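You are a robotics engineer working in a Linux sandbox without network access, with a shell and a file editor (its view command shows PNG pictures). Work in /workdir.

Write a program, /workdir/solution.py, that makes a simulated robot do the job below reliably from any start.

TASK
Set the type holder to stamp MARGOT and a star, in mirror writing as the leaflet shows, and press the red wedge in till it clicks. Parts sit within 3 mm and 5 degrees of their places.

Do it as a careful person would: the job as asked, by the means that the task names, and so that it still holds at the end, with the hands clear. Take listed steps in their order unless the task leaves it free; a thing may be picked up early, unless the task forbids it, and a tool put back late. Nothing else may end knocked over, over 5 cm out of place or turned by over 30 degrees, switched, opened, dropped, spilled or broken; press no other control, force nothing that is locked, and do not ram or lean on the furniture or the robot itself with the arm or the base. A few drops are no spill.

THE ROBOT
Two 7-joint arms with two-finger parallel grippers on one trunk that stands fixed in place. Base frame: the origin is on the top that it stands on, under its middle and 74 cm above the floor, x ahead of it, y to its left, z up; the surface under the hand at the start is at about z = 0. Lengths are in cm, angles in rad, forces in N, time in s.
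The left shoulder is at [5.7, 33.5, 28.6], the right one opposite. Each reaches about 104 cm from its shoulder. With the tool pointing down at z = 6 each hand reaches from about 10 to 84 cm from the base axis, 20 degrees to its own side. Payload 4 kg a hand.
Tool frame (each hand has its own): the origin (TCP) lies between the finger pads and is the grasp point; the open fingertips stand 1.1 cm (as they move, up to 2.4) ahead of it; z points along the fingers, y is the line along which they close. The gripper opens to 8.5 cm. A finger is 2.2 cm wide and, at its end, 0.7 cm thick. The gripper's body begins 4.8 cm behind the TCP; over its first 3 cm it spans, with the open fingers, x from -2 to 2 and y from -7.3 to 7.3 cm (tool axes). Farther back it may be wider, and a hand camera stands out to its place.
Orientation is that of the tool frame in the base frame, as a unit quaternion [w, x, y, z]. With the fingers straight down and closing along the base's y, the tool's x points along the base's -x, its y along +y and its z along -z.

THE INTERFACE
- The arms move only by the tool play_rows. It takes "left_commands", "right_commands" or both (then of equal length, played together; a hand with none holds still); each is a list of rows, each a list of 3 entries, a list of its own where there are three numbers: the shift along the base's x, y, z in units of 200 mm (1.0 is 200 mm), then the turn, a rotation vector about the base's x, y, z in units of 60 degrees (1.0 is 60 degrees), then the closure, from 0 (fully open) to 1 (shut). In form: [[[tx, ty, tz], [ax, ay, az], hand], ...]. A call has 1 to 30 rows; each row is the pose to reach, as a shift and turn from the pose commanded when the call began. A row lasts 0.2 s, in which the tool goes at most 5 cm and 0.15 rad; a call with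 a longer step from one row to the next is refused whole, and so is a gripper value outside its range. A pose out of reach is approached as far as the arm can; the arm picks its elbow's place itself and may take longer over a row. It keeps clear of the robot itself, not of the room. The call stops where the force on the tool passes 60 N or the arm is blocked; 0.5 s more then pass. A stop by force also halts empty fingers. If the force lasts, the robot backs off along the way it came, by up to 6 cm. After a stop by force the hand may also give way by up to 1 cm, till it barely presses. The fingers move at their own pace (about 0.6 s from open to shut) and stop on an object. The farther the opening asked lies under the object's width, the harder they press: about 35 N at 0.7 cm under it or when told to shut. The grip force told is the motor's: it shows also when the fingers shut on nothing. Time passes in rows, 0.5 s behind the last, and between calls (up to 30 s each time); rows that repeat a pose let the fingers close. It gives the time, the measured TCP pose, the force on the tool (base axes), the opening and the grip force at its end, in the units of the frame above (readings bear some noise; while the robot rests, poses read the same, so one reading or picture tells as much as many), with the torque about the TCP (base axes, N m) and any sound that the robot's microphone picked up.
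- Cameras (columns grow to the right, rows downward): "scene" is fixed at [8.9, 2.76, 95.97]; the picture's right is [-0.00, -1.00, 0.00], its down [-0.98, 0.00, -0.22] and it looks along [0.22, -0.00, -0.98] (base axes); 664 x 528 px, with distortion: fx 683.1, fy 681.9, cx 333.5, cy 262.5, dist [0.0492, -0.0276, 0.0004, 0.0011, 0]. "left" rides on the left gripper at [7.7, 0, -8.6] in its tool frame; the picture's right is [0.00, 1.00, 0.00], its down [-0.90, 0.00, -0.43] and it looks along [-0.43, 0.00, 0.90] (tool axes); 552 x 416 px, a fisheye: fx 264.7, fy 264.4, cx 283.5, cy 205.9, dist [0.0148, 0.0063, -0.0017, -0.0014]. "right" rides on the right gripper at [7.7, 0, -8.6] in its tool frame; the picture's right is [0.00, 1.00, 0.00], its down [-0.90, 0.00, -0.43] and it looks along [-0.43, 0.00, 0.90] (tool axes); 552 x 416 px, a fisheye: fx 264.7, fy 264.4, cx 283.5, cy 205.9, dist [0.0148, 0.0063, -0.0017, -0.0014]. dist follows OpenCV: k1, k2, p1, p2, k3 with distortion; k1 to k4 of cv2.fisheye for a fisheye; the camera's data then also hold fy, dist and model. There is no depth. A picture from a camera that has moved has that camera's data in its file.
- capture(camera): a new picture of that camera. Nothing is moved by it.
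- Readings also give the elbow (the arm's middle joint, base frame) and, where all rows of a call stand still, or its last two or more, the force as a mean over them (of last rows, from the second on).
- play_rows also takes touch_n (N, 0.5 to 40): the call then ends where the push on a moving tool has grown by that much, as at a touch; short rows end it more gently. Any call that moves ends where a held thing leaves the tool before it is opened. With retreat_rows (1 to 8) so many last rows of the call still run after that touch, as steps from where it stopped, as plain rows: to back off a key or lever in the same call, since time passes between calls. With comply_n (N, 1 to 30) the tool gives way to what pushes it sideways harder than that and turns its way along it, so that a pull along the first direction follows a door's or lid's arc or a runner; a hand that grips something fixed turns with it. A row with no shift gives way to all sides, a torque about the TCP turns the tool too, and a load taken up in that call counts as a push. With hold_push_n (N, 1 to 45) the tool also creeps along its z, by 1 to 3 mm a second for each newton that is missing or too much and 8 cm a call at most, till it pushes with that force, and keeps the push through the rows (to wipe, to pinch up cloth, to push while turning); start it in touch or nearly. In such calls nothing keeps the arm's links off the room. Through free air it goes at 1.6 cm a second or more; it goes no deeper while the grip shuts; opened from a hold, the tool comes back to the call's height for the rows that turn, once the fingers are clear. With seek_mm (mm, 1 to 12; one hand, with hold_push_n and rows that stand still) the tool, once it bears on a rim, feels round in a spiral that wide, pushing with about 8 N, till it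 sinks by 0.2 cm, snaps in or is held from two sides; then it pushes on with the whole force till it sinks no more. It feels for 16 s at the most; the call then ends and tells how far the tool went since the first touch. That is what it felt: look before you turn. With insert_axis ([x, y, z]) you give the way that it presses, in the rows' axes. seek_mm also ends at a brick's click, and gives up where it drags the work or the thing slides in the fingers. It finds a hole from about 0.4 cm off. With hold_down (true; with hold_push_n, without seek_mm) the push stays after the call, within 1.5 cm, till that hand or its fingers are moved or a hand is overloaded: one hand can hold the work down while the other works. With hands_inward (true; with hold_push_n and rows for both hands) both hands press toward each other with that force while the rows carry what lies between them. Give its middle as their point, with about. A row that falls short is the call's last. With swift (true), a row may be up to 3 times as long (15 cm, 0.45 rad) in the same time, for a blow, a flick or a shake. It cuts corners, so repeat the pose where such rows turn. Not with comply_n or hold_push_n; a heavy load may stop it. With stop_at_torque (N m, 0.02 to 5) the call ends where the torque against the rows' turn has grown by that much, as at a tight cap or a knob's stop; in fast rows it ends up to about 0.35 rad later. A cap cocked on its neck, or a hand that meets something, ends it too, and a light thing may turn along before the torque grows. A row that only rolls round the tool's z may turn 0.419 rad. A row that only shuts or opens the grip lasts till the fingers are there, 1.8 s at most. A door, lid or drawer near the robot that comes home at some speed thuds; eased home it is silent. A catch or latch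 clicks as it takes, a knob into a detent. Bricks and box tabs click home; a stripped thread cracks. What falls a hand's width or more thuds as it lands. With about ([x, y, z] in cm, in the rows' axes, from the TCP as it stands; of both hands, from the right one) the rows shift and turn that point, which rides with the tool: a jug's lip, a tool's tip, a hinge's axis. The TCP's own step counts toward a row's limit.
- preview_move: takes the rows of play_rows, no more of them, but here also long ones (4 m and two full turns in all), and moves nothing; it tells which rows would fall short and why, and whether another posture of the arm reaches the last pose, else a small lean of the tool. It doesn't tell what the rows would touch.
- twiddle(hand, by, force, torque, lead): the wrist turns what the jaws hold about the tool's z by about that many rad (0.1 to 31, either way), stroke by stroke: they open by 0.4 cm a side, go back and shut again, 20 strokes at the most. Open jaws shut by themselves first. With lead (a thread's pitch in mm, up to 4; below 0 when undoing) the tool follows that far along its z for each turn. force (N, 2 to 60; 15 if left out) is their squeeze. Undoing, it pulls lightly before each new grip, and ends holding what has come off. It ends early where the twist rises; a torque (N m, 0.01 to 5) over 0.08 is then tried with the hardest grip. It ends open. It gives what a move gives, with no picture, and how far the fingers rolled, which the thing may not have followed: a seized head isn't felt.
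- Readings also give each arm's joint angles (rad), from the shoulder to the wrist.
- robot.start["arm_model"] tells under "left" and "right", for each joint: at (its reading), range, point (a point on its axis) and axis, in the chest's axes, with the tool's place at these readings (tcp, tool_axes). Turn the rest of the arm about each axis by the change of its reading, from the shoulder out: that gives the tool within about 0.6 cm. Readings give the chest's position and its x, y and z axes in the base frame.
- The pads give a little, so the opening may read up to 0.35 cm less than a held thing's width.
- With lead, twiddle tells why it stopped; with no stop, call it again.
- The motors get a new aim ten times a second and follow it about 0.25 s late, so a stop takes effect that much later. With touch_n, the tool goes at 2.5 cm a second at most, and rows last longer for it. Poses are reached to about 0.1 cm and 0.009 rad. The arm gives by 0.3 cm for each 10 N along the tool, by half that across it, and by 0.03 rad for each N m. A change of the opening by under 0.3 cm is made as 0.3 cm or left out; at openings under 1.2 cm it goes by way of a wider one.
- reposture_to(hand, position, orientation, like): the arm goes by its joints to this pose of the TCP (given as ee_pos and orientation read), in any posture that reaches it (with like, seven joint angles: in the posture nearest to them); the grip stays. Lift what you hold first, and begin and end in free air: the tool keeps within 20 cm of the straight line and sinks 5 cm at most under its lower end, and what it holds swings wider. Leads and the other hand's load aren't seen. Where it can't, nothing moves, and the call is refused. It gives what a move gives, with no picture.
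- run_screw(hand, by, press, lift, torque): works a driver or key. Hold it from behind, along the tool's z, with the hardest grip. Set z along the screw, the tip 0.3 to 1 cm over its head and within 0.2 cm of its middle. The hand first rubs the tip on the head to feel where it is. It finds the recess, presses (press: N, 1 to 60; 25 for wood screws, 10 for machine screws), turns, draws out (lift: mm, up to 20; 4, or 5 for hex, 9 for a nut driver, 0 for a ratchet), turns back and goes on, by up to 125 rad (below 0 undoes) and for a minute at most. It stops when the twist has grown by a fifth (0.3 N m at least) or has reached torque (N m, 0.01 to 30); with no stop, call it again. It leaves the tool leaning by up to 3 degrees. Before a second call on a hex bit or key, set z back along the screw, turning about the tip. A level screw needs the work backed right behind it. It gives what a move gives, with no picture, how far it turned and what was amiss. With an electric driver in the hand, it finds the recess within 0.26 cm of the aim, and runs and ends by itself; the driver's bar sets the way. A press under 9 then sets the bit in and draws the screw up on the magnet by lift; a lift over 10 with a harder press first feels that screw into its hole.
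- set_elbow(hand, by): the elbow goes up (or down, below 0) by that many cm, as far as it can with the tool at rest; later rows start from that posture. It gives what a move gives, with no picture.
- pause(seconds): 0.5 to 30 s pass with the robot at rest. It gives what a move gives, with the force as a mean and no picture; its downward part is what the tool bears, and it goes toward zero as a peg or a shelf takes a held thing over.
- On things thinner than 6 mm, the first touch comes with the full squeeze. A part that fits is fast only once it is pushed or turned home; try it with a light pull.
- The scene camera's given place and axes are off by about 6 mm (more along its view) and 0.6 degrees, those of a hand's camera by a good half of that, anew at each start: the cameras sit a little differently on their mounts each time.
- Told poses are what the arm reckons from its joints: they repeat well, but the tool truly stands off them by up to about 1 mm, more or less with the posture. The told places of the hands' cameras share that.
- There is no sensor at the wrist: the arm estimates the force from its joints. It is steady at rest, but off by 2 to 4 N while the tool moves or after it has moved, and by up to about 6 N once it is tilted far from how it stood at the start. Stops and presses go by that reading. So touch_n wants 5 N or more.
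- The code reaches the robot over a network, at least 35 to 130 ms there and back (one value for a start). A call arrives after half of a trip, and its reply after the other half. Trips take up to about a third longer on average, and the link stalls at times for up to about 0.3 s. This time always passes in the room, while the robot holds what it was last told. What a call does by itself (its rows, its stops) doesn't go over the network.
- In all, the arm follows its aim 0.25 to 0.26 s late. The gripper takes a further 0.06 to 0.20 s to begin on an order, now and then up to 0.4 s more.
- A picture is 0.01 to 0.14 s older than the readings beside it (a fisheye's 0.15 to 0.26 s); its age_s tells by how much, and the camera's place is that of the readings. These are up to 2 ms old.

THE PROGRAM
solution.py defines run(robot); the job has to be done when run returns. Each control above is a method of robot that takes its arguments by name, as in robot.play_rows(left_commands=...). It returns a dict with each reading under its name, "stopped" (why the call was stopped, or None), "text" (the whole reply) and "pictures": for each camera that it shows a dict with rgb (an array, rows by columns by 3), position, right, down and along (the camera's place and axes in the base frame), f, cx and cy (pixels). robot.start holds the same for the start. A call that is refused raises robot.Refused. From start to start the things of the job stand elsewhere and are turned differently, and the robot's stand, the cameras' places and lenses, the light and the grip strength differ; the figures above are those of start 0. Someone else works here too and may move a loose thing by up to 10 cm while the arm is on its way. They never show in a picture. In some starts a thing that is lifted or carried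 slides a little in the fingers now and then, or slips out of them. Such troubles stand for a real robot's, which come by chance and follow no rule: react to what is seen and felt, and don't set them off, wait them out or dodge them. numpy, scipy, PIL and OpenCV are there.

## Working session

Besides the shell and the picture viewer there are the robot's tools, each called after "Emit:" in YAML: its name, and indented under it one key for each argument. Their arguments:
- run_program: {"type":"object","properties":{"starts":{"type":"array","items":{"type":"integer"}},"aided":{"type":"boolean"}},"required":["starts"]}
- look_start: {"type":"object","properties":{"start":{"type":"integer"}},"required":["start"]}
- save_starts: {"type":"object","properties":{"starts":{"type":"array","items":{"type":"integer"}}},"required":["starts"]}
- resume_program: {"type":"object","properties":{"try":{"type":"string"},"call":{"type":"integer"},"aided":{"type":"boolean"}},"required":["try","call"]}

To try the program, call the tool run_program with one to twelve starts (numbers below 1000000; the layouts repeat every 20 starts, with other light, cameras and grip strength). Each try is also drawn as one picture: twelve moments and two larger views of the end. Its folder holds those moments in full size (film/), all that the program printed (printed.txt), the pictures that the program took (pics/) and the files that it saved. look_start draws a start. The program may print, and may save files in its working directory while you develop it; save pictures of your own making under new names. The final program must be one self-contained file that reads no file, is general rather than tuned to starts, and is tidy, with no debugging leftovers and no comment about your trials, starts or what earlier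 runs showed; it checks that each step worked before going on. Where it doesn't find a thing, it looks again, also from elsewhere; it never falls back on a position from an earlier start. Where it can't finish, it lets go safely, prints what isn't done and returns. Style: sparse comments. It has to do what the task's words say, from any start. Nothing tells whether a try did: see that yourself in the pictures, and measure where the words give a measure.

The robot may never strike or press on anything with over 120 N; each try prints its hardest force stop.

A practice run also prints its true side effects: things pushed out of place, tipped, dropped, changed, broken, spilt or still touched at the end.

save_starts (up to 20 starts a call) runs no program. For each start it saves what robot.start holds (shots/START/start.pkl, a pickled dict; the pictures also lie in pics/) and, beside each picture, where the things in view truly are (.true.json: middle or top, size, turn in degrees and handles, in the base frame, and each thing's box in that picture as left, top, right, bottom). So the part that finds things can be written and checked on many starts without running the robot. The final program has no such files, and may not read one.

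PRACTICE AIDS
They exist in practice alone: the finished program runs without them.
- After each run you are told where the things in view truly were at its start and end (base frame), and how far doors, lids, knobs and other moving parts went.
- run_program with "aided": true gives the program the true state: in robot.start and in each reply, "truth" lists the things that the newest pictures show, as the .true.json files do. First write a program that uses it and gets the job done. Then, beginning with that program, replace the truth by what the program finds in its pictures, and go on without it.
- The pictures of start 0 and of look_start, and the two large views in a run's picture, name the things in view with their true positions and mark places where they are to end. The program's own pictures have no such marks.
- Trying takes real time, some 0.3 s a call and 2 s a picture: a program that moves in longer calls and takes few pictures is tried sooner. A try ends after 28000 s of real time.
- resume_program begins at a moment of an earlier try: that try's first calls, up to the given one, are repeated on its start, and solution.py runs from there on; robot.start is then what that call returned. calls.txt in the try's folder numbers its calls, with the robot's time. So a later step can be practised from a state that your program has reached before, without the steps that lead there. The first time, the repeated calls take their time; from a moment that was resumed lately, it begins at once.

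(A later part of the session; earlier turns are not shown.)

```bash
cd /workdir/src; cat d_room.py e_fit.py
```

```text
def box_gaps(pose, size, points):
    outside = np.abs((points - pose.p) @ pose.R) - size / 2
    return np.linalg.norm(np.maximum(outside, 0), axis=-1) + np.minimum(outside.max(-1), 0)


class Room:
    """The walls beside and behind the table and the leaflets that lean on it, as pictures show them."""
    PITCH, WALL_GAP, LEAN, LEAFLET_TOP = 0.5, 3.2, 0.5, 27.0

    def __init__(self):
        self.grid = level_grid(-10, 90, -80, 80, self.PITCH, 0)
        self.free = self.grid[..., 0] < 30
        self.wood = np.zeros_like(self.free)
        self.votes = np.zeros(self.free.shape)
        self.leaflet_margin = 1.3

    def add(self, view):
        detail = view.detail(self.grid)
        shown = view.shows(self.grid) & (detail > 1.5)
        red, green, blue = np.moveaxis(view.colours(self.grid), -1, 0)
        wood = shown & (red > 1.7 * blue) & (green > 0.67 * red) & (green < 0.9 * red) & (red > 45)
        wood = morph(wood.astype(np.uint8), cv2.MORPH_OPEN, 7) > 0
        if wood.sum() < 200:
            return
        paper = ((blue > 1.45 * np.median(blue[wood])) | ~shown).astype(np.uint8)
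        paper = morph(morph(paper, cv2.MORPH_CLOSE, 5), cv2.MORPH_OPEN, 15)
        self.free |= (paper == 0) & (morph(wood.astype(np.uint8), cv2.MORPH_CLOSE, 15) > 0)
        self.votes += shown * np.where(paper, -1, 1)
        self.wood |= wood & (self.grid[..., 0] > 15) & (detail > view.picture['f'] / 130)

    def find_walls(self):
        if not self.wood.any():
            raise Trouble('the table is not to be seen')
        x, y, _ = self.grid[self.wood].T
        self.right, self.back = y.min() - self.WALL_GAP, x.max() + self.WALL_GAP

    def find_leaflets(self):
        blocked = ~self.free & (self.votes <= 0) & (self.grid[..., 1] > self.right + self.WALL_GAP + 2)
        blocked = np.logical_or.accumulate(morph(blocked.astype(np.uint8), cv2.MORPH_OPEN, 9) > 0, 0)
        self.gaps = (ndimage.distance_transform_edt(~blocked) - ndimage.distance_transform_edt(blocked)) * self.PITCH

    def leaflet_gap(self, points):
        x, y, z = np.moveaxis(points - self.grid[0, 0], -1, 0)
        cells = np.array([x - self.LEAN * np.minimum(z, self.LEAFLET_TOP), y]) / self.PITCH
        beside = ndimage.map_coordinates(self.gaps, cells.reshape(2, -1), order=1, mode='nearest')
        return np.maximum(0.9 * beside.reshape(z.shape), z - self.LEAFLET_TOP)

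    def clearances(self, points):
        """How much nearer the points may come to the side wall, the back wall and the leaflets."""
        return np.stack([points[..., 1] - self.right - 1.5, self.back - points[..., 0] - 1.5,
                         self.leaflet_gap(points) - self.leaflet_margin])

    def allow_nearer(self):
        """Gives up some of the margin to the leaflets; returns whether any was left."""
        before, self.leaflet_margin = self.leaflet_margin, max(self.leaflet_margin - 0.35, -0.4)
        return self.leaflet_margin < before

    def note_bump(self, balls):
        """Takes whatever is nearest to these balls for what they met, and keeps farther from it."""
        gaps = (self.clearances(balls[:, :3]) - balls[:, 3]).min(1)
        side, back, leaflet = np.clip(gaps + 1, 0, 6) * (gaps == gaps.min()) * (gaps < 10)
        self.right, self.back, self.leaflet_margin = self.right + side, self.back - back, self.leaflet_margin + leaflet

    def in_sight(self, eye, points):
        """Whether no leaflet covers these points, seen from eye."""
        shown = self.leaflet_gap(points) > -0.5
        for z in (5, 10, 15, 20, 26):
            if z < eye[2]:
                share = (z - points[..., 2:]) / (eye[2] - points[..., 2:])
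                shown &= self.leaflet_gap(points + share * (eye - points)) > 0
        return shown


def arc(x, y, rx, ry, start, end):
    angles = np.radians(np.linspace(start, end, 20))
    return list(zip(x + rx * np.cos(angles), y + ry * np.sin(angles)))


# The mirrored letters' centre lines on the types' faces.
TALL, STAR_MIDDLE = 0.665, np.array([0, -0.088, 0])
STROKES = dict(
    T=[[(-0.385, TALL), (0.385, TALL)], [(0, TALL), (0, -TALL)]],
    O=[arc(0, 0, 0.695, TALL, 0, 360)],
    G=[arc(0, 0, 0.535, TALL, 134, -160) + [(-0.53, -0.06), (-0.06, -0.06)]],
    R=[[(0.47, -TALL), (0.47, TALL)] + arc(0.01, 0.303, 0.44, 0.362, 90, 270) + [(0.47, -0.06)],
       [(-0.01, -0.06), (-0.47, -TALL)]],
    A=[[(-0.615, -TALL), (0, TALL), (0.615, -TALL)], [(-0.4, -0.27), (0.4, -0.27)]],
    M=[[(-0.815, -TALL), (-0.815, TALL), (0, -0.335), (0.815, TALL), (0.815, -TALL)]],
    K=[[(0.47, -TALL), (0.47, TALL)], [(0.47, -0.1), (-0.47, TALL)], [(0.12, 0.15), (-0.47, -TALL)]],
    L=[[(0.315, TALL), (0.315, -TALL), (-0.315, -TALL)]])


def draw_glyph(name):
    image = np.zeros((301, 301), np.uint8)
    if name == 'star':
        angles = np.pi / 2 + np.arange(10) * np.pi / 5
        outline = np.tile([0.92, 0.38], 5)[:, None] * np.c_[np.cos(angles), np.sin(angles)] + STAR_MIDDLE[:2]
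        cv2.fillPoly(image, [(150.5 + 100 * outline).astype(np.int32)], 1)
    else:
        cv2.polylines(image, [(150.5 + 100 * np.array(line)).astype(np.int32) for line in STROKES[name]], False, 1, 29)
    return cv2.GaussianBlur(image.astype(np.float32), (0, 0), 7)


GLYPHS = {name: draw_glyph(name) for name in TYPE_WIDTH}


def ink(name, points):
    return ndimage.map_coordinates(GLYPHS[name], 150 + 100 * points[:, 1::-1].T, order=1)


def brightness(colours):
    return colours[..., 0] + colours[..., 1]


def glyph_probe(name):
    """Points on a type's face, and the function that rates their colours."""
    half = SIZE[name] / 2
    face = level_grid(0.12 - half[0], half[0] - 0.1, -0.98, 1, 0.098, half[2]).reshape(-1, 3)
    pattern = ink(name, face)
    pattern = unit(pattern - pattern.mean())

    def rate(colours):
        values = brightness(colours)
        return unit(values - values.mean(1, keepdims=True)) @ pattern

    return face, rate


def straddles(view, pose, edges):
    """Pairs of points on both sides of the edges, about a pixel away; the first lies left of its edge."""
    edges = np.array(edges, float)
    along = edges[:, 1] - edges[:, 0]
    points = edges[:, :1] + np.linspace(0.12, 0.88, 7)[:, None] * along[:, None]
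    rays = pose.inverse().at(view.eye.p) - points
    aside = unit(np.cross(rays, along[:, None])) * np.linalg.norm(rays, axis=-1, keepdims=True) / view.picture['f']
    return np.stack([points + aside, points - aside], 2)


def faces_of(name):
    """The quadrilaterals that bound a part's body. The wedge's foot is chamfered all round."""
    x, y, z = SIZE[name] / 2
    rings = [(x, y, -z), (x, y, z - RELIEF * (name in TYPE_WIDTH))]
    if name == 'wedge':
        rings = [(x - 0.16, y - 0.15, -z), (x, y, 0.26 - z), (x, y, z + 0.05)]
    rings = np.array(rings)[:, None] * [(1, 1, 1), (-1, 1, 1), (-1, -1, 1), (1, -1, 1)]
    sides = [(low[i - 1], low[i], high[i], high[i - 1]) for low, high in zip(rings, rings[1:]) for i in range(4)]
    return np.array([rings[0, ::-1], rings[-1], *sides])


def edge_probe(view, faces, pose):
    """Points beside the edges of those faces that show, and the function that rates the steps in colour."""
    edges = np.stack([faces, np.roll(faces, -1, 1)], 2)
    along = edges[:, :, 1] - edges[:, :, 0]
    facing = np.sum(np.cross(along[:, 0], along[:, 1]) * (pose.inverse().at(view.eye.p) - faces[:, 0]), 1) > 0
    edges = np.unique(np.sort(edges[facing[:, None] & (np.linalg.norm(along, axis=-1) > 0.5)], 1), axis=0)
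    weights = np.sqrt(np.linalg.norm(edges[:, 1] - edges[:, 0], axis=1))

    def rate(colours):
        steps = np.linalg.norm((colours[..., 0, :] - colours[..., 1, :]).mean(2), axis=-1)
        return np.sqrt(steps + 4) @ weights / weights.sum() - 2

    return straddles(view, pose, edges), rate


def body_probe(view, name, pose):
    return edge_probe(view, faces_of(name), pose)


class Likeness:
    """Compares a picture with a drawing of a part's body, each face in the plain colour that suits it best."""
    REDNESS = np.array([[1, -1.4, 0.4], [0.1, 0.1, 0.1]]).T

    def __init__(self, view, name, pose):
        self.view, self.faces = view, faces_of(name)
        corners = view.pixels(pose.at(self.faces)).reshape(-1, 2)
        low = np.clip(corners.min(0) - 7, 0, np.array(view.clear.shape[::-1]) - 2).astype(int)
        high = np.maximum(corners.max(0) + 8, low + 2).astype(int)
        window = np.s_[low[1]:high[1], low[0]:high[0]]
        image = view.rgb[window] @ (self.REDNESS if name == 'wedge' else np.eye(3))
        outline = cv2.convexHull(np.int32(corners.round() - low))
        outside = cv2.fillConvexPoly(np.ones(image.shape[:2], np.uint8), outline, 0)
        away = ndimage.distance_transform_edt(outside) - ndimage.distance_transform_edt(1 - outside)
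        around = (away > 2.5)[..., None] * np.ones(image.shape)
        colour, weight = (sum(cv2.GaussianBlur(layer, (0, 0), size) / size ** 4 for size in (1.5, 4, 12))
                          for layer in (image * around, around))
        used = (away < 4.5) & (view.clear[window] > 0)
        self.behind, self.image = (colour / (weight + 1e-12))[used], image[used]
        self.pixels, self.border = np.argwhere(used)[:, ::-1] + low, np.abs(away[used] + 2.5) < 1

    def misfit(self, pose, blur):
        quads = self.view.pixels(pose.at(self.faces))
        inward = unit((np.roll(quads, -1, 1) - quads)[..., ::-1] * [1, -1]) / blur
        sides = np.tanh(inward @ self.pixels.T - np.sum(inward * quads, -1, keepdims=True)) / 2
        cover = np.maximum(sides[:, :2] + sides[:, 2:], 0).prod(1)
        cover = np.vstack([cover, cover.sum(0)])
        rest = self.image - (1 - cover[-1:].T) * self.behind
        return (rest - cover.T @ np.linalg.solve(cover @ cover.T + 0.5 * np.eye(len(cover)), cover @ rest)).ravel()

    def fit(self, pose, spread, axes=np.eye(3)):
        """The best pose nearby, and its rating: how far the outline stands out from the misfit."""
        if self.border.sum() < 20:
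            return pose, 0.0
        free = np.diag([*spread, 0.3])[np.flatnonzero([*spread, 1])]

        def moved(x):
            move = x @ free
            return Pose(pose.p + axes @ move[:3], turn(axes @ move[3:6]) @ pose.R), 1.5 * np.exp(move[6])

        x, steps = np.zeros(len(free)), np.eye(len(free))
        misfit = self.misfit(*moved(x))
        for _ in range(6):
            J = np.array([self.misfit(*moved(x + 0.03 * step)) - misfit for step in steps]) / 0.03
            prior = 20 * np.mean(misfit ** 2) + 1e-6
            x = x - np.clip(np.linalg.solve(J @ J.T + prior * steps, J @ misfit + prior * x), -1, 1)
            misfit = self.misfit(*moved(x))
        contrast = np.median(np.mean((self.image - self.behind)[self.border] ** 2, 1))
        return moved(x)[0], float(np.log((contrast + 1) / (np.mean(misfit ** 2) + 1)))


def holder_edges(view, pose):
    """The pieces of the rim's outline that show, run so that the metal lies to the left, and which are ends."""
    marks = np.linspace(-END_WALL, CHANNEL + END_WALL, 13)
    outline = [(x, -HALF_WIDTH) for x in marks] + [(marks[-1], y) for y in (-0.7, 0.7)]
    outline += [(x, HALF_WIDTH) for x in marks[::-1]] + [(marks[0], y) for y in (0.7, -0.7)]
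    outline = np.c_[outline, np.full(len(outline), RIM)]
    following = np.roll(outline, -1, 0)
    pairs = straddles(view, pose, np.stack([outline, following], 1))
    shown = view.shows(pose.at(pairs)).all((1, 2))
    return pairs[shown], (outline[:, 0] == following[:, 0])[shown]


def rate_rim(colours):
    steps = (colours[..., 0, 2] - colours[..., 1, 2]).mean(2)
    return (np.sqrt(np.maximum(steps, -4) + 4) - 2).mean(1)


def fit(view, pose, probe, spread, axes=np.eye(3), rounds=8, first=500):
    """The best-rated pose nearby, and its rating. spread: three shifts and three turns, in axes."""
    points, rate = probe
    if not len(points):
        return pose, 0.0
    offsets = (points.reshape(-1, 3) @ pose.R.T).astype(np.float32)

    def rating(moves):
        turns = turn(moves[:, 3:] @ axes.T).astype(np.float32)
        placed = (pose.p + moves[:, :3] @ axes.T)[:, None] + offsets @ turns.transpose(0, 2, 1)
        return rate(view.colours(placed).reshape(len(moves), *points.shape))

    spread = np.array(spread, float)
    best, shape = np.zeros(6), np.diag(spread)
    for count in [first] + [120] * (rounds - 1):
        moves = best + RNG.standard_normal((count, len(shape))) @ shape
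        moves[0] = best
        ratings = rating(moves)
        order = np.argsort(-ratings)
        best = moves[order[0]]
        shape = np.vstack([0.3 * shape, (moves[order[1:12]] - best) / 4])
    return Pose(pose.p + axes @ best[:3], turn(axes @ best[3:]) @ pose.R), float(ratings.max())


def on_level(shift, yaw):
    return [shift, shift, 0, 0, 0, yaw]


def fit_likeness(likeness, pose):
    """The height is left free, since the camera's is not exact, and then put right along the line of sight."""
    found, rating = likeness.fit(pose, [0.2, 0.2, 0.3, 0, 0, 0.08])
    return Pose(likeness.view.at_height(found.p, pose.p[2]), found.R), rating


def fit_body(view, name, pose, shift, yaw):
    pose, _ = fit(view, pose, body_probe(view, name, pose), on_level(shift, yaw), rounds=5)
    pose, rating = fit_likeness(Likeness(view, name, pose), pose)
    points, rate = body_probe(view, name, pose)
    return pose, rating + float(rate(view.colours(pose.at(points)[None]))[0]) / 2


def fit_holder(view, pose, shift):
    """The holder's pose, how well its sides or its ends match (the worse), and how many edges show."""
    for scale in (shift, 0.05):
        pairs, ends = holder_edges(view, pose)
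        if ends.sum() < 2 or (~ends).sum() < 2:
            return pose, 0.0, 0
        middle = Pose(pairs[~ends, ..., 0].mean() * X, np.eye(3))
        pose, sides = fit(view, pose @ middle, (pairs[~ends] - middle.p, rate_rim), [0, scale, 0, 0, 0, scale / 10],
                          pose.R, rounds=6, first=300)
        pose, end = fit(view, pose @ middle.inverse(), (pairs[ends], rate_rim), [scale, 0, 0, 0, 0, 0], pose.R,
                        rounds=2, first=100)
    return pose, min(sides, 1.5 * end), len(pairs)


def fingers_middle(view, hand, opening):
    """Where along the tool's y the middle between the two grey finger faces appears."""
    across = np.arange(-320, 321) / 100
    faces = np.array([[(1.1, y, z) for y in across] for z in np.linspace(-1, 1.2, 14)])
    profile = np.log(view.colours(hand.at(faces)).sum(-1).mean(0) + 5)
    rise = np.r_[np.zeros(4), profile[8:] - profile[:-8], np.zeros(4)]
    middle, inner = np.meshgrid(np.arange(280, 361), round(50 * opening) + np.arange(2, 20))
    outer = inner + 53
    score = rise[middle + inner] - rise[middle - inner] + rise[middle - outer] - rise[middle + outer]
    return across[middle.flat[score.argmax()]]
```

```bash
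cd /workdir/src; cat f_find.py g_move.py
```

```text
class Thing:
    def __init__(self, name, pose, rating=0.0, detail=0.0):
        self.name, self.pose, self.rating, self.detail = name, pose, rating, detail
        self.mark, self.studied = object(), False

    @property
    def upright(self):
        return self.pose.R[2, 2] > 0.9

    @property
    def readable(self):
        return self.upright and self.name in TYPE_WIDTH


class GlyphBank:
    """All glyphs at all turns, for normalised correlation with square patches."""
    PITCH, REACH = 0.125, 10

    def __init__(self):
        edge = (self.REACH + 0.5) * self.PITCH
        patch = level_grid(-self.REACH * self.PITCH, edge, -self.REACH * self.PITCH, edge, self.PITCH, 0).reshape(-1, 3)
        self.kinds = list(product(TYPE_WIDTH, np.radians(np.arange(0, 360, 10))))
        masks, patterns = [], []
        for name, yaw in self.kinds:
            face = patch @ turn(yaw * Z)
            mask, pattern = np.all(np.abs(face) < SIZE[name] / 2 - 0.08, 1), ink(name, face)
            masks.append(mask)
            patterns.append(unit(mask * (pattern - pattern[mask].mean())))
        self.masks, self.patterns = np.float32(masks).T, np.float32(patterns).T

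    def match(self, patches):
        spread = patches ** 2 @ self.masks - (patches @ self.masks) ** 2 / self.masks.sum(0)
        return patches @ self.patterns / np.sqrt(spread + 100 * self.masks.sum(0))


BANK = GlyphBank()


class Map:
    """A picture laid flat at one height."""

    def __init__(self, view, room, pitch, z):
        x, y, height = view.eye.p
        reach = height + 14
        self.view, self.pitch = view, pitch
        self.grid = level_grid(max(x - reach, -6), min(x + reach, room.back - 3), max(y - reach, room.right + 2),
                               min(y + reach, 46), pitch, z)
        self.rgb = view.colours(self.grid)
        in_sight = room.in_sight(view.eye.p, self.grid[::4, ::4]).repeat(4, 0).repeat(4, 1)
        self.usable = view.shows(self.grid) & in_sight[:len(self.grid), :self.grid.shape[1]]

    def blobs(self, mask, least, most):
        count, labels, stats, _ = cv2.connectedComponentsWithStats((mask & self.usable).astype(np.uint8))
        return [self.grid[labels == i] for i in range(1, count) if least < stats[i, 4] * self.pitch ** 2 < most]


def find_types(view, room, z=2.5):
    flat = Map(view, room, BANK.PITCH, z)
    light = brightness(flat.rgb)
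    strokes = morph(light, cv2.MORPH_TOPHAT, 9) / (light + 20) * (flat.rgb[..., 0] > 1.25 * flat.rgb[..., 2])
    whole = morph(flat.usable.astype(np.uint8), cv2.MORPH_ERODE, 17) > 0
    cells = np.argwhere((cv2.blur(np.float32(strokes > 0.2), (13, 13)) > 0.14) & whole & (view.detail(flat.grid) > 4))
    if not len(cells):
        return []
    side = 2 * BANK.REACH + 1
    patches = np.lib.stride_tricks.sliding_window_view(np.pad(light, BANK.REACH, 'edge'), (side, side))
    ratings = np.vstack([BANK.match(patches[tuple(some.T)].reshape(len(some), -1))
                         for some in np.array_split(cells, len(cells) // 4000 + 1)])
    places, best, found = flat.grid[tuple(cells.T)], ratings.max(1), []
    while best.max() > 0.7:
        i = best.argmax()
        distance = np.linalg.norm(places - places[i], axis=1)
        best[distance < 1.5] = 0
        near = np.flatnonzero(distance < 0.5)
        by_name = ratings[near].reshape(len(near), len(TYPE_WIDTH), -1)
        rivals = []
        for n in np.argsort(-by_name.max((0, 2)))[:2]:
            cell, k = np.unravel_index(by_name[:, n].argmax(), by_name[:, n].shape)
            name, yaw = BANK.kinds[n * by_name.shape[2] + k]
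            pose = flat_pose(*places[near[cell], :2], z - SIZE[name][2] / 2, yaw)
            if not rivals or by_name[cell, n, k] > rivals[0].rating - 0.2:
                pose, rating = fit(view, pose, glyph_probe(name), on_level(0.05, 0.06), rounds=4)
                rivals.append(Thing(name, pose, rating, view.detail(places[i])))
        found.append(max(rivals, key=lambda thing: thing.rating))
    return [thing for thing in found if thing.rating > 0.84]


def resting_poses(name, yaw):
    """The ways of resting that look different, if no glyph is to be seen on top."""
    turns = [turn(np.pi * Y * (name in TYPE_WIDTH)), turn(-np.pi / 2 * Y)] + [turn(np.pi / 2 * X)] * (name != 'spacer')
    return [Pose(extent(name, R)[2] / 2 * Z, turn(yaw * Z) @ R) for R in turns]


def has_colour(name, colours):
    red, green, blue = np.moveaxis(colours, -1, 0)
    if name == 'spacer':
        return blue > 0.76 * red
    if name == 'wedge':
        return (red > 1.35 * green) & (blue > 0.68 * green) & (red > 40)
    return (red > 0.95 * green) & (green > 60) & (blue < np.where(red > 240, 0.8, 0.43) * green)


def top_has_colour(view, name, pose):
    top = pose.p + extent(name, pose.R)[2] / 2 * Z
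    return has_colour(name, view.colours(top + level_grid(-0.3, 0.4, -0.3, 0.4, 0.15, 0)).mean((0, 1)))


def is_block(view, name, pose, rating):
    return rating > (4.8 if name in TYPE_WIDTH else 5.6) and top_has_colour(view, name, pose)


def fit_block(view, name, blob):
    """The resting pose that suits the picture best, at a patch of the part's colour."""
    centre = blob.mean(0)
    guesses = []
    for yaw in np.radians(np.arange(0, 180, 15)):
        for pose in resting_poses(name, yaw):
            pose = Pose(view.at_height(centre, 1.4 * pose.p[2]) * [1, 1, 0] + pose.p, pose.R)
            guesses.append(fit(view, pose, body_probe(view, name, pose), on_level(0.3, 0.08), rounds=1, first=150))
    guesses.sort(key=lambda guess: -guess[1])
    fits = [fit_body(view, name, pose, 0.1, 0.08) for pose, _ in guesses[:5]]
    # Where the outline leaves it open, the wedge more likely rests on its broad side.
    pose, rating = max(fits, key=lambda f: f[1] + 0.9 * (name == 'wedge') * abs(f[0].R[2, 0]))
    return Thing(name, pose, rating, view.detail(pose.p))


def find_blocks(view, room, lost=None):
    """Spacers, the wedge, and bare brass, which is taken for the lost type."""
    flat = Map(view, room, 0.2, 1.6)
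    blue = flat.rgb[..., 2]
    found = []
    for name, least, most in [('spacer', 1.3, 11), ('wedge', 3, 16)] + [(lost, 1.8, 13)] * (lost in TYPE_WIDTH):
        mask = has_colour(name, flat.rgb) & (view.detail(flat.grid) > 3.5)
        if name == 'spacer':
            mask &= blue > 1.5 * np.median(blue[flat.usable])
        for blob in flat.blobs(morph(np.uint8(mask), cv2.MORPH_OPEN, 3) > 0, least, most):
            corners = blob.mean(0) + 1.5 * np.array([[X, -X, Y, -Y]])
            if np.ptp(blob, axis=0).max() < 5.5 and view.shows(corners).all():
                found.append(fit_block(view, name, blob))
    return [thing for thing in found if is_block(view, thing.name, thing.pose, thing.rating)]


def shows_handle(view, pose):
    strips = pose.at([[(x, y, 1.3) for x in np.arange(-10, -3.5, 0.5)] for y in (0, 2.2, -2.2)])
    red, green, _ = np.moveaxis(view.colours(strips), -1, 0)
    redness = red / np.maximum(green, 1)
    return np.mean((redness[0] > np.maximum(1.38, 1.15 * redness[1:].mean(0))) & view.shows(strips)[0]) > 0.35


def find_holder(view, room, heading=None):
    """The handle tells which way the holder points, unless its heading is roughly known."""
    flat = Map(view, room, 0.4, RIM)
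    red, green, blue = np.moveaxis(flat.rgb, -1, 0)
    metal = np.float32(np.clip(blue / np.median(blue[flat.usable]) - 1.1, 0, 0.5) * 2 * flat.usable)
    brown = np.float32((red > 1.42 * green) & (red < 2.4 * green) & flat.usable)
    around = level_grid(-20, 20.1, -20, 20.1, 0.4, 0)
    guesses = []
    for yaw in np.radians(np.arange(0, 360, 5)) if heading is None else heading + np.radians(np.arange(-60, 61, 5)):
        u, v = np.moveaxis((around @ turn(yaw * Z))[..., :2], -1, 0)
        beyond = np.maximum(np.abs(u) - CHANNEL / 2 - END_WALL, np.abs(v) - HALF_WIDTH)
        rim, skirt = (beyond > -0.9) & (beyond < 0), (beyond > 0.5) & (beyond < 1.8)
        handle = (u > -19.4) & (u < -12) & (np.abs(v) < 0.8)
        score = sum(cv2.filter2D(image, -1, np.float32(kernel), borderType=cv2.BORDER_CONSTANT) for image, kernel in
                    ((metal, rim / rim.sum() - skirt / skirt.sum()), (brown, 0.5 * handle / handle.sum())))
        x, y, _ = flat.grid.reshape(-1, 3)[score.argmax()]
        guesses.append((score.max(), flat_pose(x, y, 0, yaw) @ Pose(-CHANNEL / 2 * X, np.eye(3))))
    pose, rating, edges = fit_holder(view, max(guesses, key=lambda guess: guess[0])[1], 0.2)
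    on_leaflet = room.leaflet_gap(pose.at(list(product((0, CHANNEL), (-HALF_WIDTH, HALF_WIDTH), [0])))).min() < -1
    directed = edges >= 12 and shows_handle(view, pose) or edges >= 22 and heading is not None
    if rating > 4 and directed and not on_leaflet:
        return Thing('holder', pose, rating, edges * view.detail(pose.at(CHANNEL / 2 * X)))
    return None


def square_up(view, name, pose):
    """The star's and the O's glyphs don't tell how their bodies are turned; the bodies' edges do."""
    if name not in ('star', 'O'):
        return pose
    middle = Pose(STAR_MIDDLE * (name == 'star'), np.eye(3))
    turns = np.arange(5) * 0.4 * np.pi if name == 'star' else np.radians(np.arange(0, 180, 4))
    rated = []
    for angle in turns:
        guess = pose @ middle @ flat_pose(0, 0, 0, angle) @ middle.inverse()
        rated.append(fit(view, guess, body_probe(view, name, guess), on_level(0.004, 0.015), rounds=1, first=20))
    return max(rated, key=lambda f: f[1])[0]


def best_end(view, pose, margin):
    """The wedge's pose, or its reverse if that puts the chamfered foot where the picture shows it."""
    likeness = Likeness(view, 'wedge', pose)
    pose, rating = fit_likeness(likeness, pose)
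    reverse, rival = fit_likeness(likeness, Pose(pose.p, pose.R @ turn(np.pi * Y)))
    return reverse if rival > rating + margin else pose


def fit_gripped(view, pose, hand):
    """The middle of the wedge that still stands on the table between the closed jaws."""
    return Likeness(view, 'wedge', pose).fit(pose, [0.2, 0.1, 0, 0, 0, 0], hand.R)[0].p


def level_axes(pose):
    return [sign * axis for axis in pose.R.T[np.abs(pose.R[2]) < 0.5] for sign in (1, -1)]


def rested(name, pose, R):
    return Pose(pose.p * [1, 1, 0] + extent(name, R)[2] / 2 * Z, R)


def read_side(view, name, pose):
    """A tumbled type's pose, if its face is one of the sides that the picture shows."""
    found = []
    for way, roll in product(level_axes(pose), np.arange(4) * np.pi / 2):
        if unit(view.eye.p - pose.p) @ way > 0.25:
            guess = rested(name, pose, turn(bearing(way) * Z) @ turn(np.pi / 2 * Y) @ turn(roll * Z))
            guess, body = fit_body(view, name, guess, 0.15, 0.04)
            _, rating = fit(view, guess, glyph_probe(name), on_level(0.08, 0.03), rounds=4)
            if rating > 0.7:
                found.append((rating + 0.05 * body, guess))
    return max(found, key=lambda each: each[0])[1] if found else None


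def stands_at(view, name, place):
    """Whether the part's top shows at its place in the holder."""
    probe = glyph_probe(name) if name in TYPE_WIDTH else edge_probe(view, faces_of(name)[1:2], place)
    pose, rating = fit(view, place, probe, [0.2, 0.04, 0, 0, 0, 0.02], place.R)
    if name in TYPE_WIDTH:
        return rating > 0.78 and apart(pose.p, place.p) < 0.5
    return rating > 4.5 and apart(pose.p, place.p) < 0.5 and top_has_colour(view, name, pose)


def glide(start, goal, step=4.5, long_way=False, via=None):
    """Rows from start to goal; the roll about the tool's z may go the long way round."""
    swing = np.cross(start.R[:, 2], goal.R[:, 2])
    swing = unit(swing) * np.arctan2(np.linalg.norm(swing), start.R[:, 2] @ goal.R[:, 2])
    roll = bearing((turn(swing) @ start.R).T @ goal.R[:, 0])
    roll -= long_way * np.copysign(2 * np.pi, roll)
    via = (start.p + goal.p) / 2 if via is None else via
    length = 2 * max(np.linalg.norm(via - start.p), np.linalg.norm(goal.p - via))
    count = int(np.ceil(max(length / step, np.hypot(np.linalg.norm(swing), roll) / 0.14, 1)))
    return [Pose((1 - s) ** 2 * start.p + 2 * s * (1 - s) * via + s * s * goal.p,
                 turn(s * swing) @ start.R @ turn(s * roll * Z)) for s in np.arange(1, count + 1) / count]


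def through(poses, step=4.5):
    return [row for a, b in zip(poses, poses[1:]) for row in glide(a, b, step)]


class Arm:
    def __init__(self, robot, side):
        self.robot, self.side = robot, side
        self.chain = Chain(robot.start, side)
        self.camera = Camera(robot.start['pictures'][side])
        self.outward = np.sign(self.chain.points[1, 1])
        self.closure, self.load, self.heard, self.refused = 0.0, None, [], []
        self.parking, self.parked, self.calibrated = None, False, False
        self.read(robot.start)
        self.aim = self.pose

    def read(self, reply):
        w, x, y, z = reply[self.side + '_orientation']
        self.pose = Pose(np.array(reply[self.side + '_ee_pos']), Rotation.from_quat([x, y, z, w]).as_matrix())
        self.q = np.array(reply[self.side + '_joint angles'])
        self.opening, self.squeeze = reply[self.side + '_opening'], reply[self.side + '_finger_force']
        self.push = reply[self.side + '_ft_force'][2]
        if reply.get('heard'):
            self.heard.append(str(reply['heard']))

    @property
    def heading(self):
        return bearing(np.cross(self.pose.R[:, 1], Z))

    @property
    def holds(self):
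        return self.opening > STROKE * (1 - self.closure) + 0.4 and self.squeeze > 8

    @property
    def clicked(self):
        return 'snap' in ' '.join(self.heard).split('pop')[-1]

    def body(self):
        return self.chain.body(self.q, self.opening)

    def play(self, poses, give=0.8, **options):
        """Runs the rows; returns why they ended early, or None."""
        for first in range(0, len(poses), 30):
            some = poses[first:first + 30]
            rows = [[((pose.p - self.aim.p) / 20).tolist(), (turn_between(self.aim.R, pose.R) * 3 / np.pi).tolist(),
                     self.closure] for pose in some]
            reply = self.robot.play_rows(**{self.side + '_commands': rows}, **options)
            self.read(reply)
            self.aim = some[-1]
            short = 'out of reach' in reply['text'] or np.linalg.norm(self.pose.p - self.aim.p) > give
            if reply['stopped'] or short:
                self.aim = self.pose
                return reply['stopped'] or 'a row fell short'
        return None

    def move(self, goal, step=4.5, rest=0, give=0.8):
        stop = self.play(glide(self.aim, goal, step) + [goal] * rest, give)
        if stop:
            raise Blocked(stop)

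    def feel(self, goal, step, force=7):
        """Moves toward goal until it touches something; returns whether it did."""
        stop = self.play(glide(self.aim, goal, step), touch_n=force)
        if stop and 'force' not in stop:
            raise Blocked(stop)
        return bool(stop)

    def repose(self, q):
        p, R, _, _ = self.chain.forward(q[None])
        x, y, z, w = Rotation.from_matrix(R[0]).as_quat().tolist()
        try:
            reply = self.robot.reposture_to(hand=self.side, position=p[0].tolist(), orientation=[w, x, y, z],
                                            like=q.tolist())
        except self.robot.Refused as refusal:
            self.refused.append(np.r_[self.q, q])
            return str(refusal)
        self.read(reply)
        self.aim = self.pose
        return reply['stopped'] or (None if np.abs(self.q - q).max() < 0.15 else 'another posture was taken')

    def set_jaws(self, opening):
        self.closure = float(np.clip(1 - opening / STROKE, 0, 1))

    def jaws(self, opening, give=0.8):
        self.set_jaws(opening)
        self.play([self.aim], give)


# A pose to arrive at and those to follow from there, with the jaws' opening and the boxes to miss on them.
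Visit = namedtuple('Visit', 'poses opening boxes')


class Planner:
    """Finds ways on which an arm keeps off the room, the rest of the robot and the things on the table."""
    HUB = np.array([30.0, 0, 0])

    def __init__(self, room):
        self.room = room

    def gaps(self, arm, q, opening, boxes, other, load=None):
        hand = hand_balls(opening)
        if load is not None:
            hand = np.vstack([hand, [*load.grip.inverse().p, 1.7]])
        centres, radii = arm.chain.balls(q, hand)
        links = len(Chain.LINKS)
        floor = np.where(np.arange(len(radii)) < links, 6, 0.1)
        gaps = np.minimum(self.room.clearances(centres).min(0), centres[..., 2] - floor)
        for balls, margin, first in ((MAST, 0.6, 0), (other, 2.0, 0), (arm.chain.column, 0.3, 2)):
            square = (centres ** 2).sum(-1)[..., None] - 2 * centres @ balls[:, :3].T + (balls[:, :3] ** 2).sum(-1)
            nearest = (np.sqrt(np.abs(square)) - balls[:, 3]).min(-1) - margin
            gaps[:, first:] = np.minimum(gaps, nearest)[:, first:]
        upper_arm = np.linalg.norm(centres[:, links:, None] - centres[:, None, :4], axis=-1).min(-1) - 6.5
        gaps[:, links:] = np.minimum(gaps[:, links:], upper_arm)
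        low = centres[..., 2] - radii < 7
        for pose, size in boxes:
            gaps[low] = np.minimum(gaps[low], box_gaps(pose, size, centres[low]))
        return gaps - radii

    def follow(self, arm, q, rows, scene, excuse=0.0):
        """Where postures q end after the rows, and whether they get there unharmed."""
        track, fine = [q], np.ones(len(q), bool)
        for pose in rows:
            q, error = arm.chain.toward(q, pose, 3)
            fine &= (error < 2e-3) & (np.abs(q - track[-1]).max(1) < 0.4)
            fine &= arm.chain.comfortable(q) | ~arm.chain.comfortable(track[0]) & (len(track) < 4)
            if not fine.any():
                return q, fine
            track.append(q)
        track = np.stack(track, 1)[fine]
        track = np.concatenate([track, (track[:, 1:] + track[:, :-1]) / 2], 1)
        clear = self.gaps(arm, track.reshape(-1, 7), *scene) >= excuse
        fine[fine] = clear.reshape(len(track), -1).all(1)
        return q, fine

    def serves(self, arm, q, visit, other, excuse=0.0):
        return self.follow(arm, q, through(visit.poses, 1.5), (visit.opening, visit.boxes, other), excuse)[1]

    def postures(self, arm, visit, other, near):
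        """Postures from which the visit works, the nearest first."""
        if np.linalg.norm(visit.poses[0].at(-31 * Z) - arm.chain.points[1]) > 73:
            return np.zeros((0, 7))
        q = arm.chain.postures(visit.poses[0], near)
        if len(q):
            q = q[self.gaps(arm, q, visit.opening, visit.boxes, other).min(1) >= 0]
        if len(q):
            q = q[self.serves(arm, q, visit, other)]
        return q[np.argsort(effort(q, near))]

    def strain(self, arm, q, other):
        """Grows as the arm's links come near anything."""
        return max(4 - self.gaps(arm, q[None], 3.4, [], other)[0, :len(Chain.LINKS)].min(), 0) / 2

    def route(self, arm, visit, boxes, other):
        """Legs to the visit: lists of rows, or postures to take by the joints."""
        scene = (arm.opening if arm.load else visit.opening, boxes, other, arm.load)
        excuse = np.minimum(self.gaps(arm, arm.q[None], *scene) - 0.1, 0)
        start, goal = arm.aim, visit.poses[0]
        ways = []
        for height, long_way, hub in product((0, 13, 22, 34), (False, True), (False, True)):
            a, b = start.raised_to(height), goal.raised_to(height)
            across = glide(a, b, long_way=long_way, via=self.HUB + (a.p + b.p) / 2 * Z if hub else None)
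            ways.append(corner(start, a) + across + corner(b, goal))
        for rows in sorted(ways, key=len):
            q, fine = self.follow(arm, arm.q[None], rows, scene, excuse)
            if fine[0] and self.serves(arm, q, visit, other)[0]:
                return [rows]
        for height in (15, 26, 11, 36, 0):
            legs = self.route_by_joints(arm, visit, height, scene, excuse)
            if legs:
                return legs
        raise Blocked('there is no free way')

    def route_by_joints(self, arm, visit, height, scene, excuse):
        goal, other = visit.poses[0], scene[2]
        up, down = corner(arm.aim, arm.aim.raised_to(height)), corner(goal.raised_to(height), goal)
        start, fine = self.follow(arm, arm.q[None], up, scene, excuse)
        if not fine[0]:
            start, up = arm.q[None], []
        ends = self.postures(arm, Visit([goal.raised_to(height)] + visit.poses, *visit[1:]), other, start[0])
        if not len(ends):
            return None
        room_left = np.minimum(self.gaps(arm, ends, *scene)[:, :len(Chain.LINKS)].min(1), 4)
        ends = ends[np.argsort(effort(ends, start[0]) - 0.15 * room_left)][:8]
        for end in ends:
            if self.swings(arm, start[0], end, scene, excuse):
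                return [up, end, down]
        stops = self.detour(arm, start[0], ends[:4], scene, excuse)
        return stops and [up, *stops, down]

    def detour(self, arm, start, ends, scene, excuse):
        """Postures that lead from start to one of the ends by way of one or two stops."""
        stops = []
        for _ in range(10):
            place = RNG.uniform([20, -20, 20], [42, 20, 45]) + 12 * arm.outward * Y
            stops += list(arm.chain.postures(Pose(place, hand_axes(RNG.uniform(0, 2 * np.pi))), start)[::6])
        between = np.linspace(start, ends[0], 60) + RNG.normal(0, 0.3, (60, 7))
        stops += list(between[arm.chain.comfortable(between)])
        firsts = [stop for stop in stops if self.swings(arm, start, stop, scene, excuse)]
        lasts = [(stop, ends[effort(ends, stop).argmin()]) for stop in stops]
        lasts = [last for last in lasts if firsts and self.swings(arm, *last, scene, 0)]
        ways = [[first] * (first is not stop) + [stop, end] for first, (stop, end) in product(firsts, lasts)]
        ways.sort(key=lambda way: effort(np.array(way), [start] + way[:-1]).sum() + len(way))
        return next((way for way in ways[:150] if len(way) == 2 or self.swings(arm, *way[:2], scene, 0)), None)

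    def swings(self, arm, start, end, scene, excuse):
        """Whether the straight way in joint angles is free, and one that reposture_to will take."""
        if any(np.abs(np.r_[start, end] - pair).max() < 0.3 for pair in arm.refused):
            return False
        q = np.linspace(start, end, int(np.abs(end - start).max() / 0.05) + 2)
        p = arm.chain.forward(q)[0]
        if np.linalg.norm(p - np.linspace(p[0], p[-1], len(p)), axis=1).max() > 16 or \
                p[:, 2].min() < min(p[0, 2], p[-1, 2]) - 3.5:
            return False
        return bool(np.all(self.gaps(arm, q, *scene) >= excuse))


def corner(start, end):
    return [start] + glide(start, end) + [end] if np.linalg.norm(end.p - start.p) > 0.01 else []


def effort(q, start):
    change = np.abs(q - start)
    return change.max(-1) + 0.2 * change.sum(-1)
```

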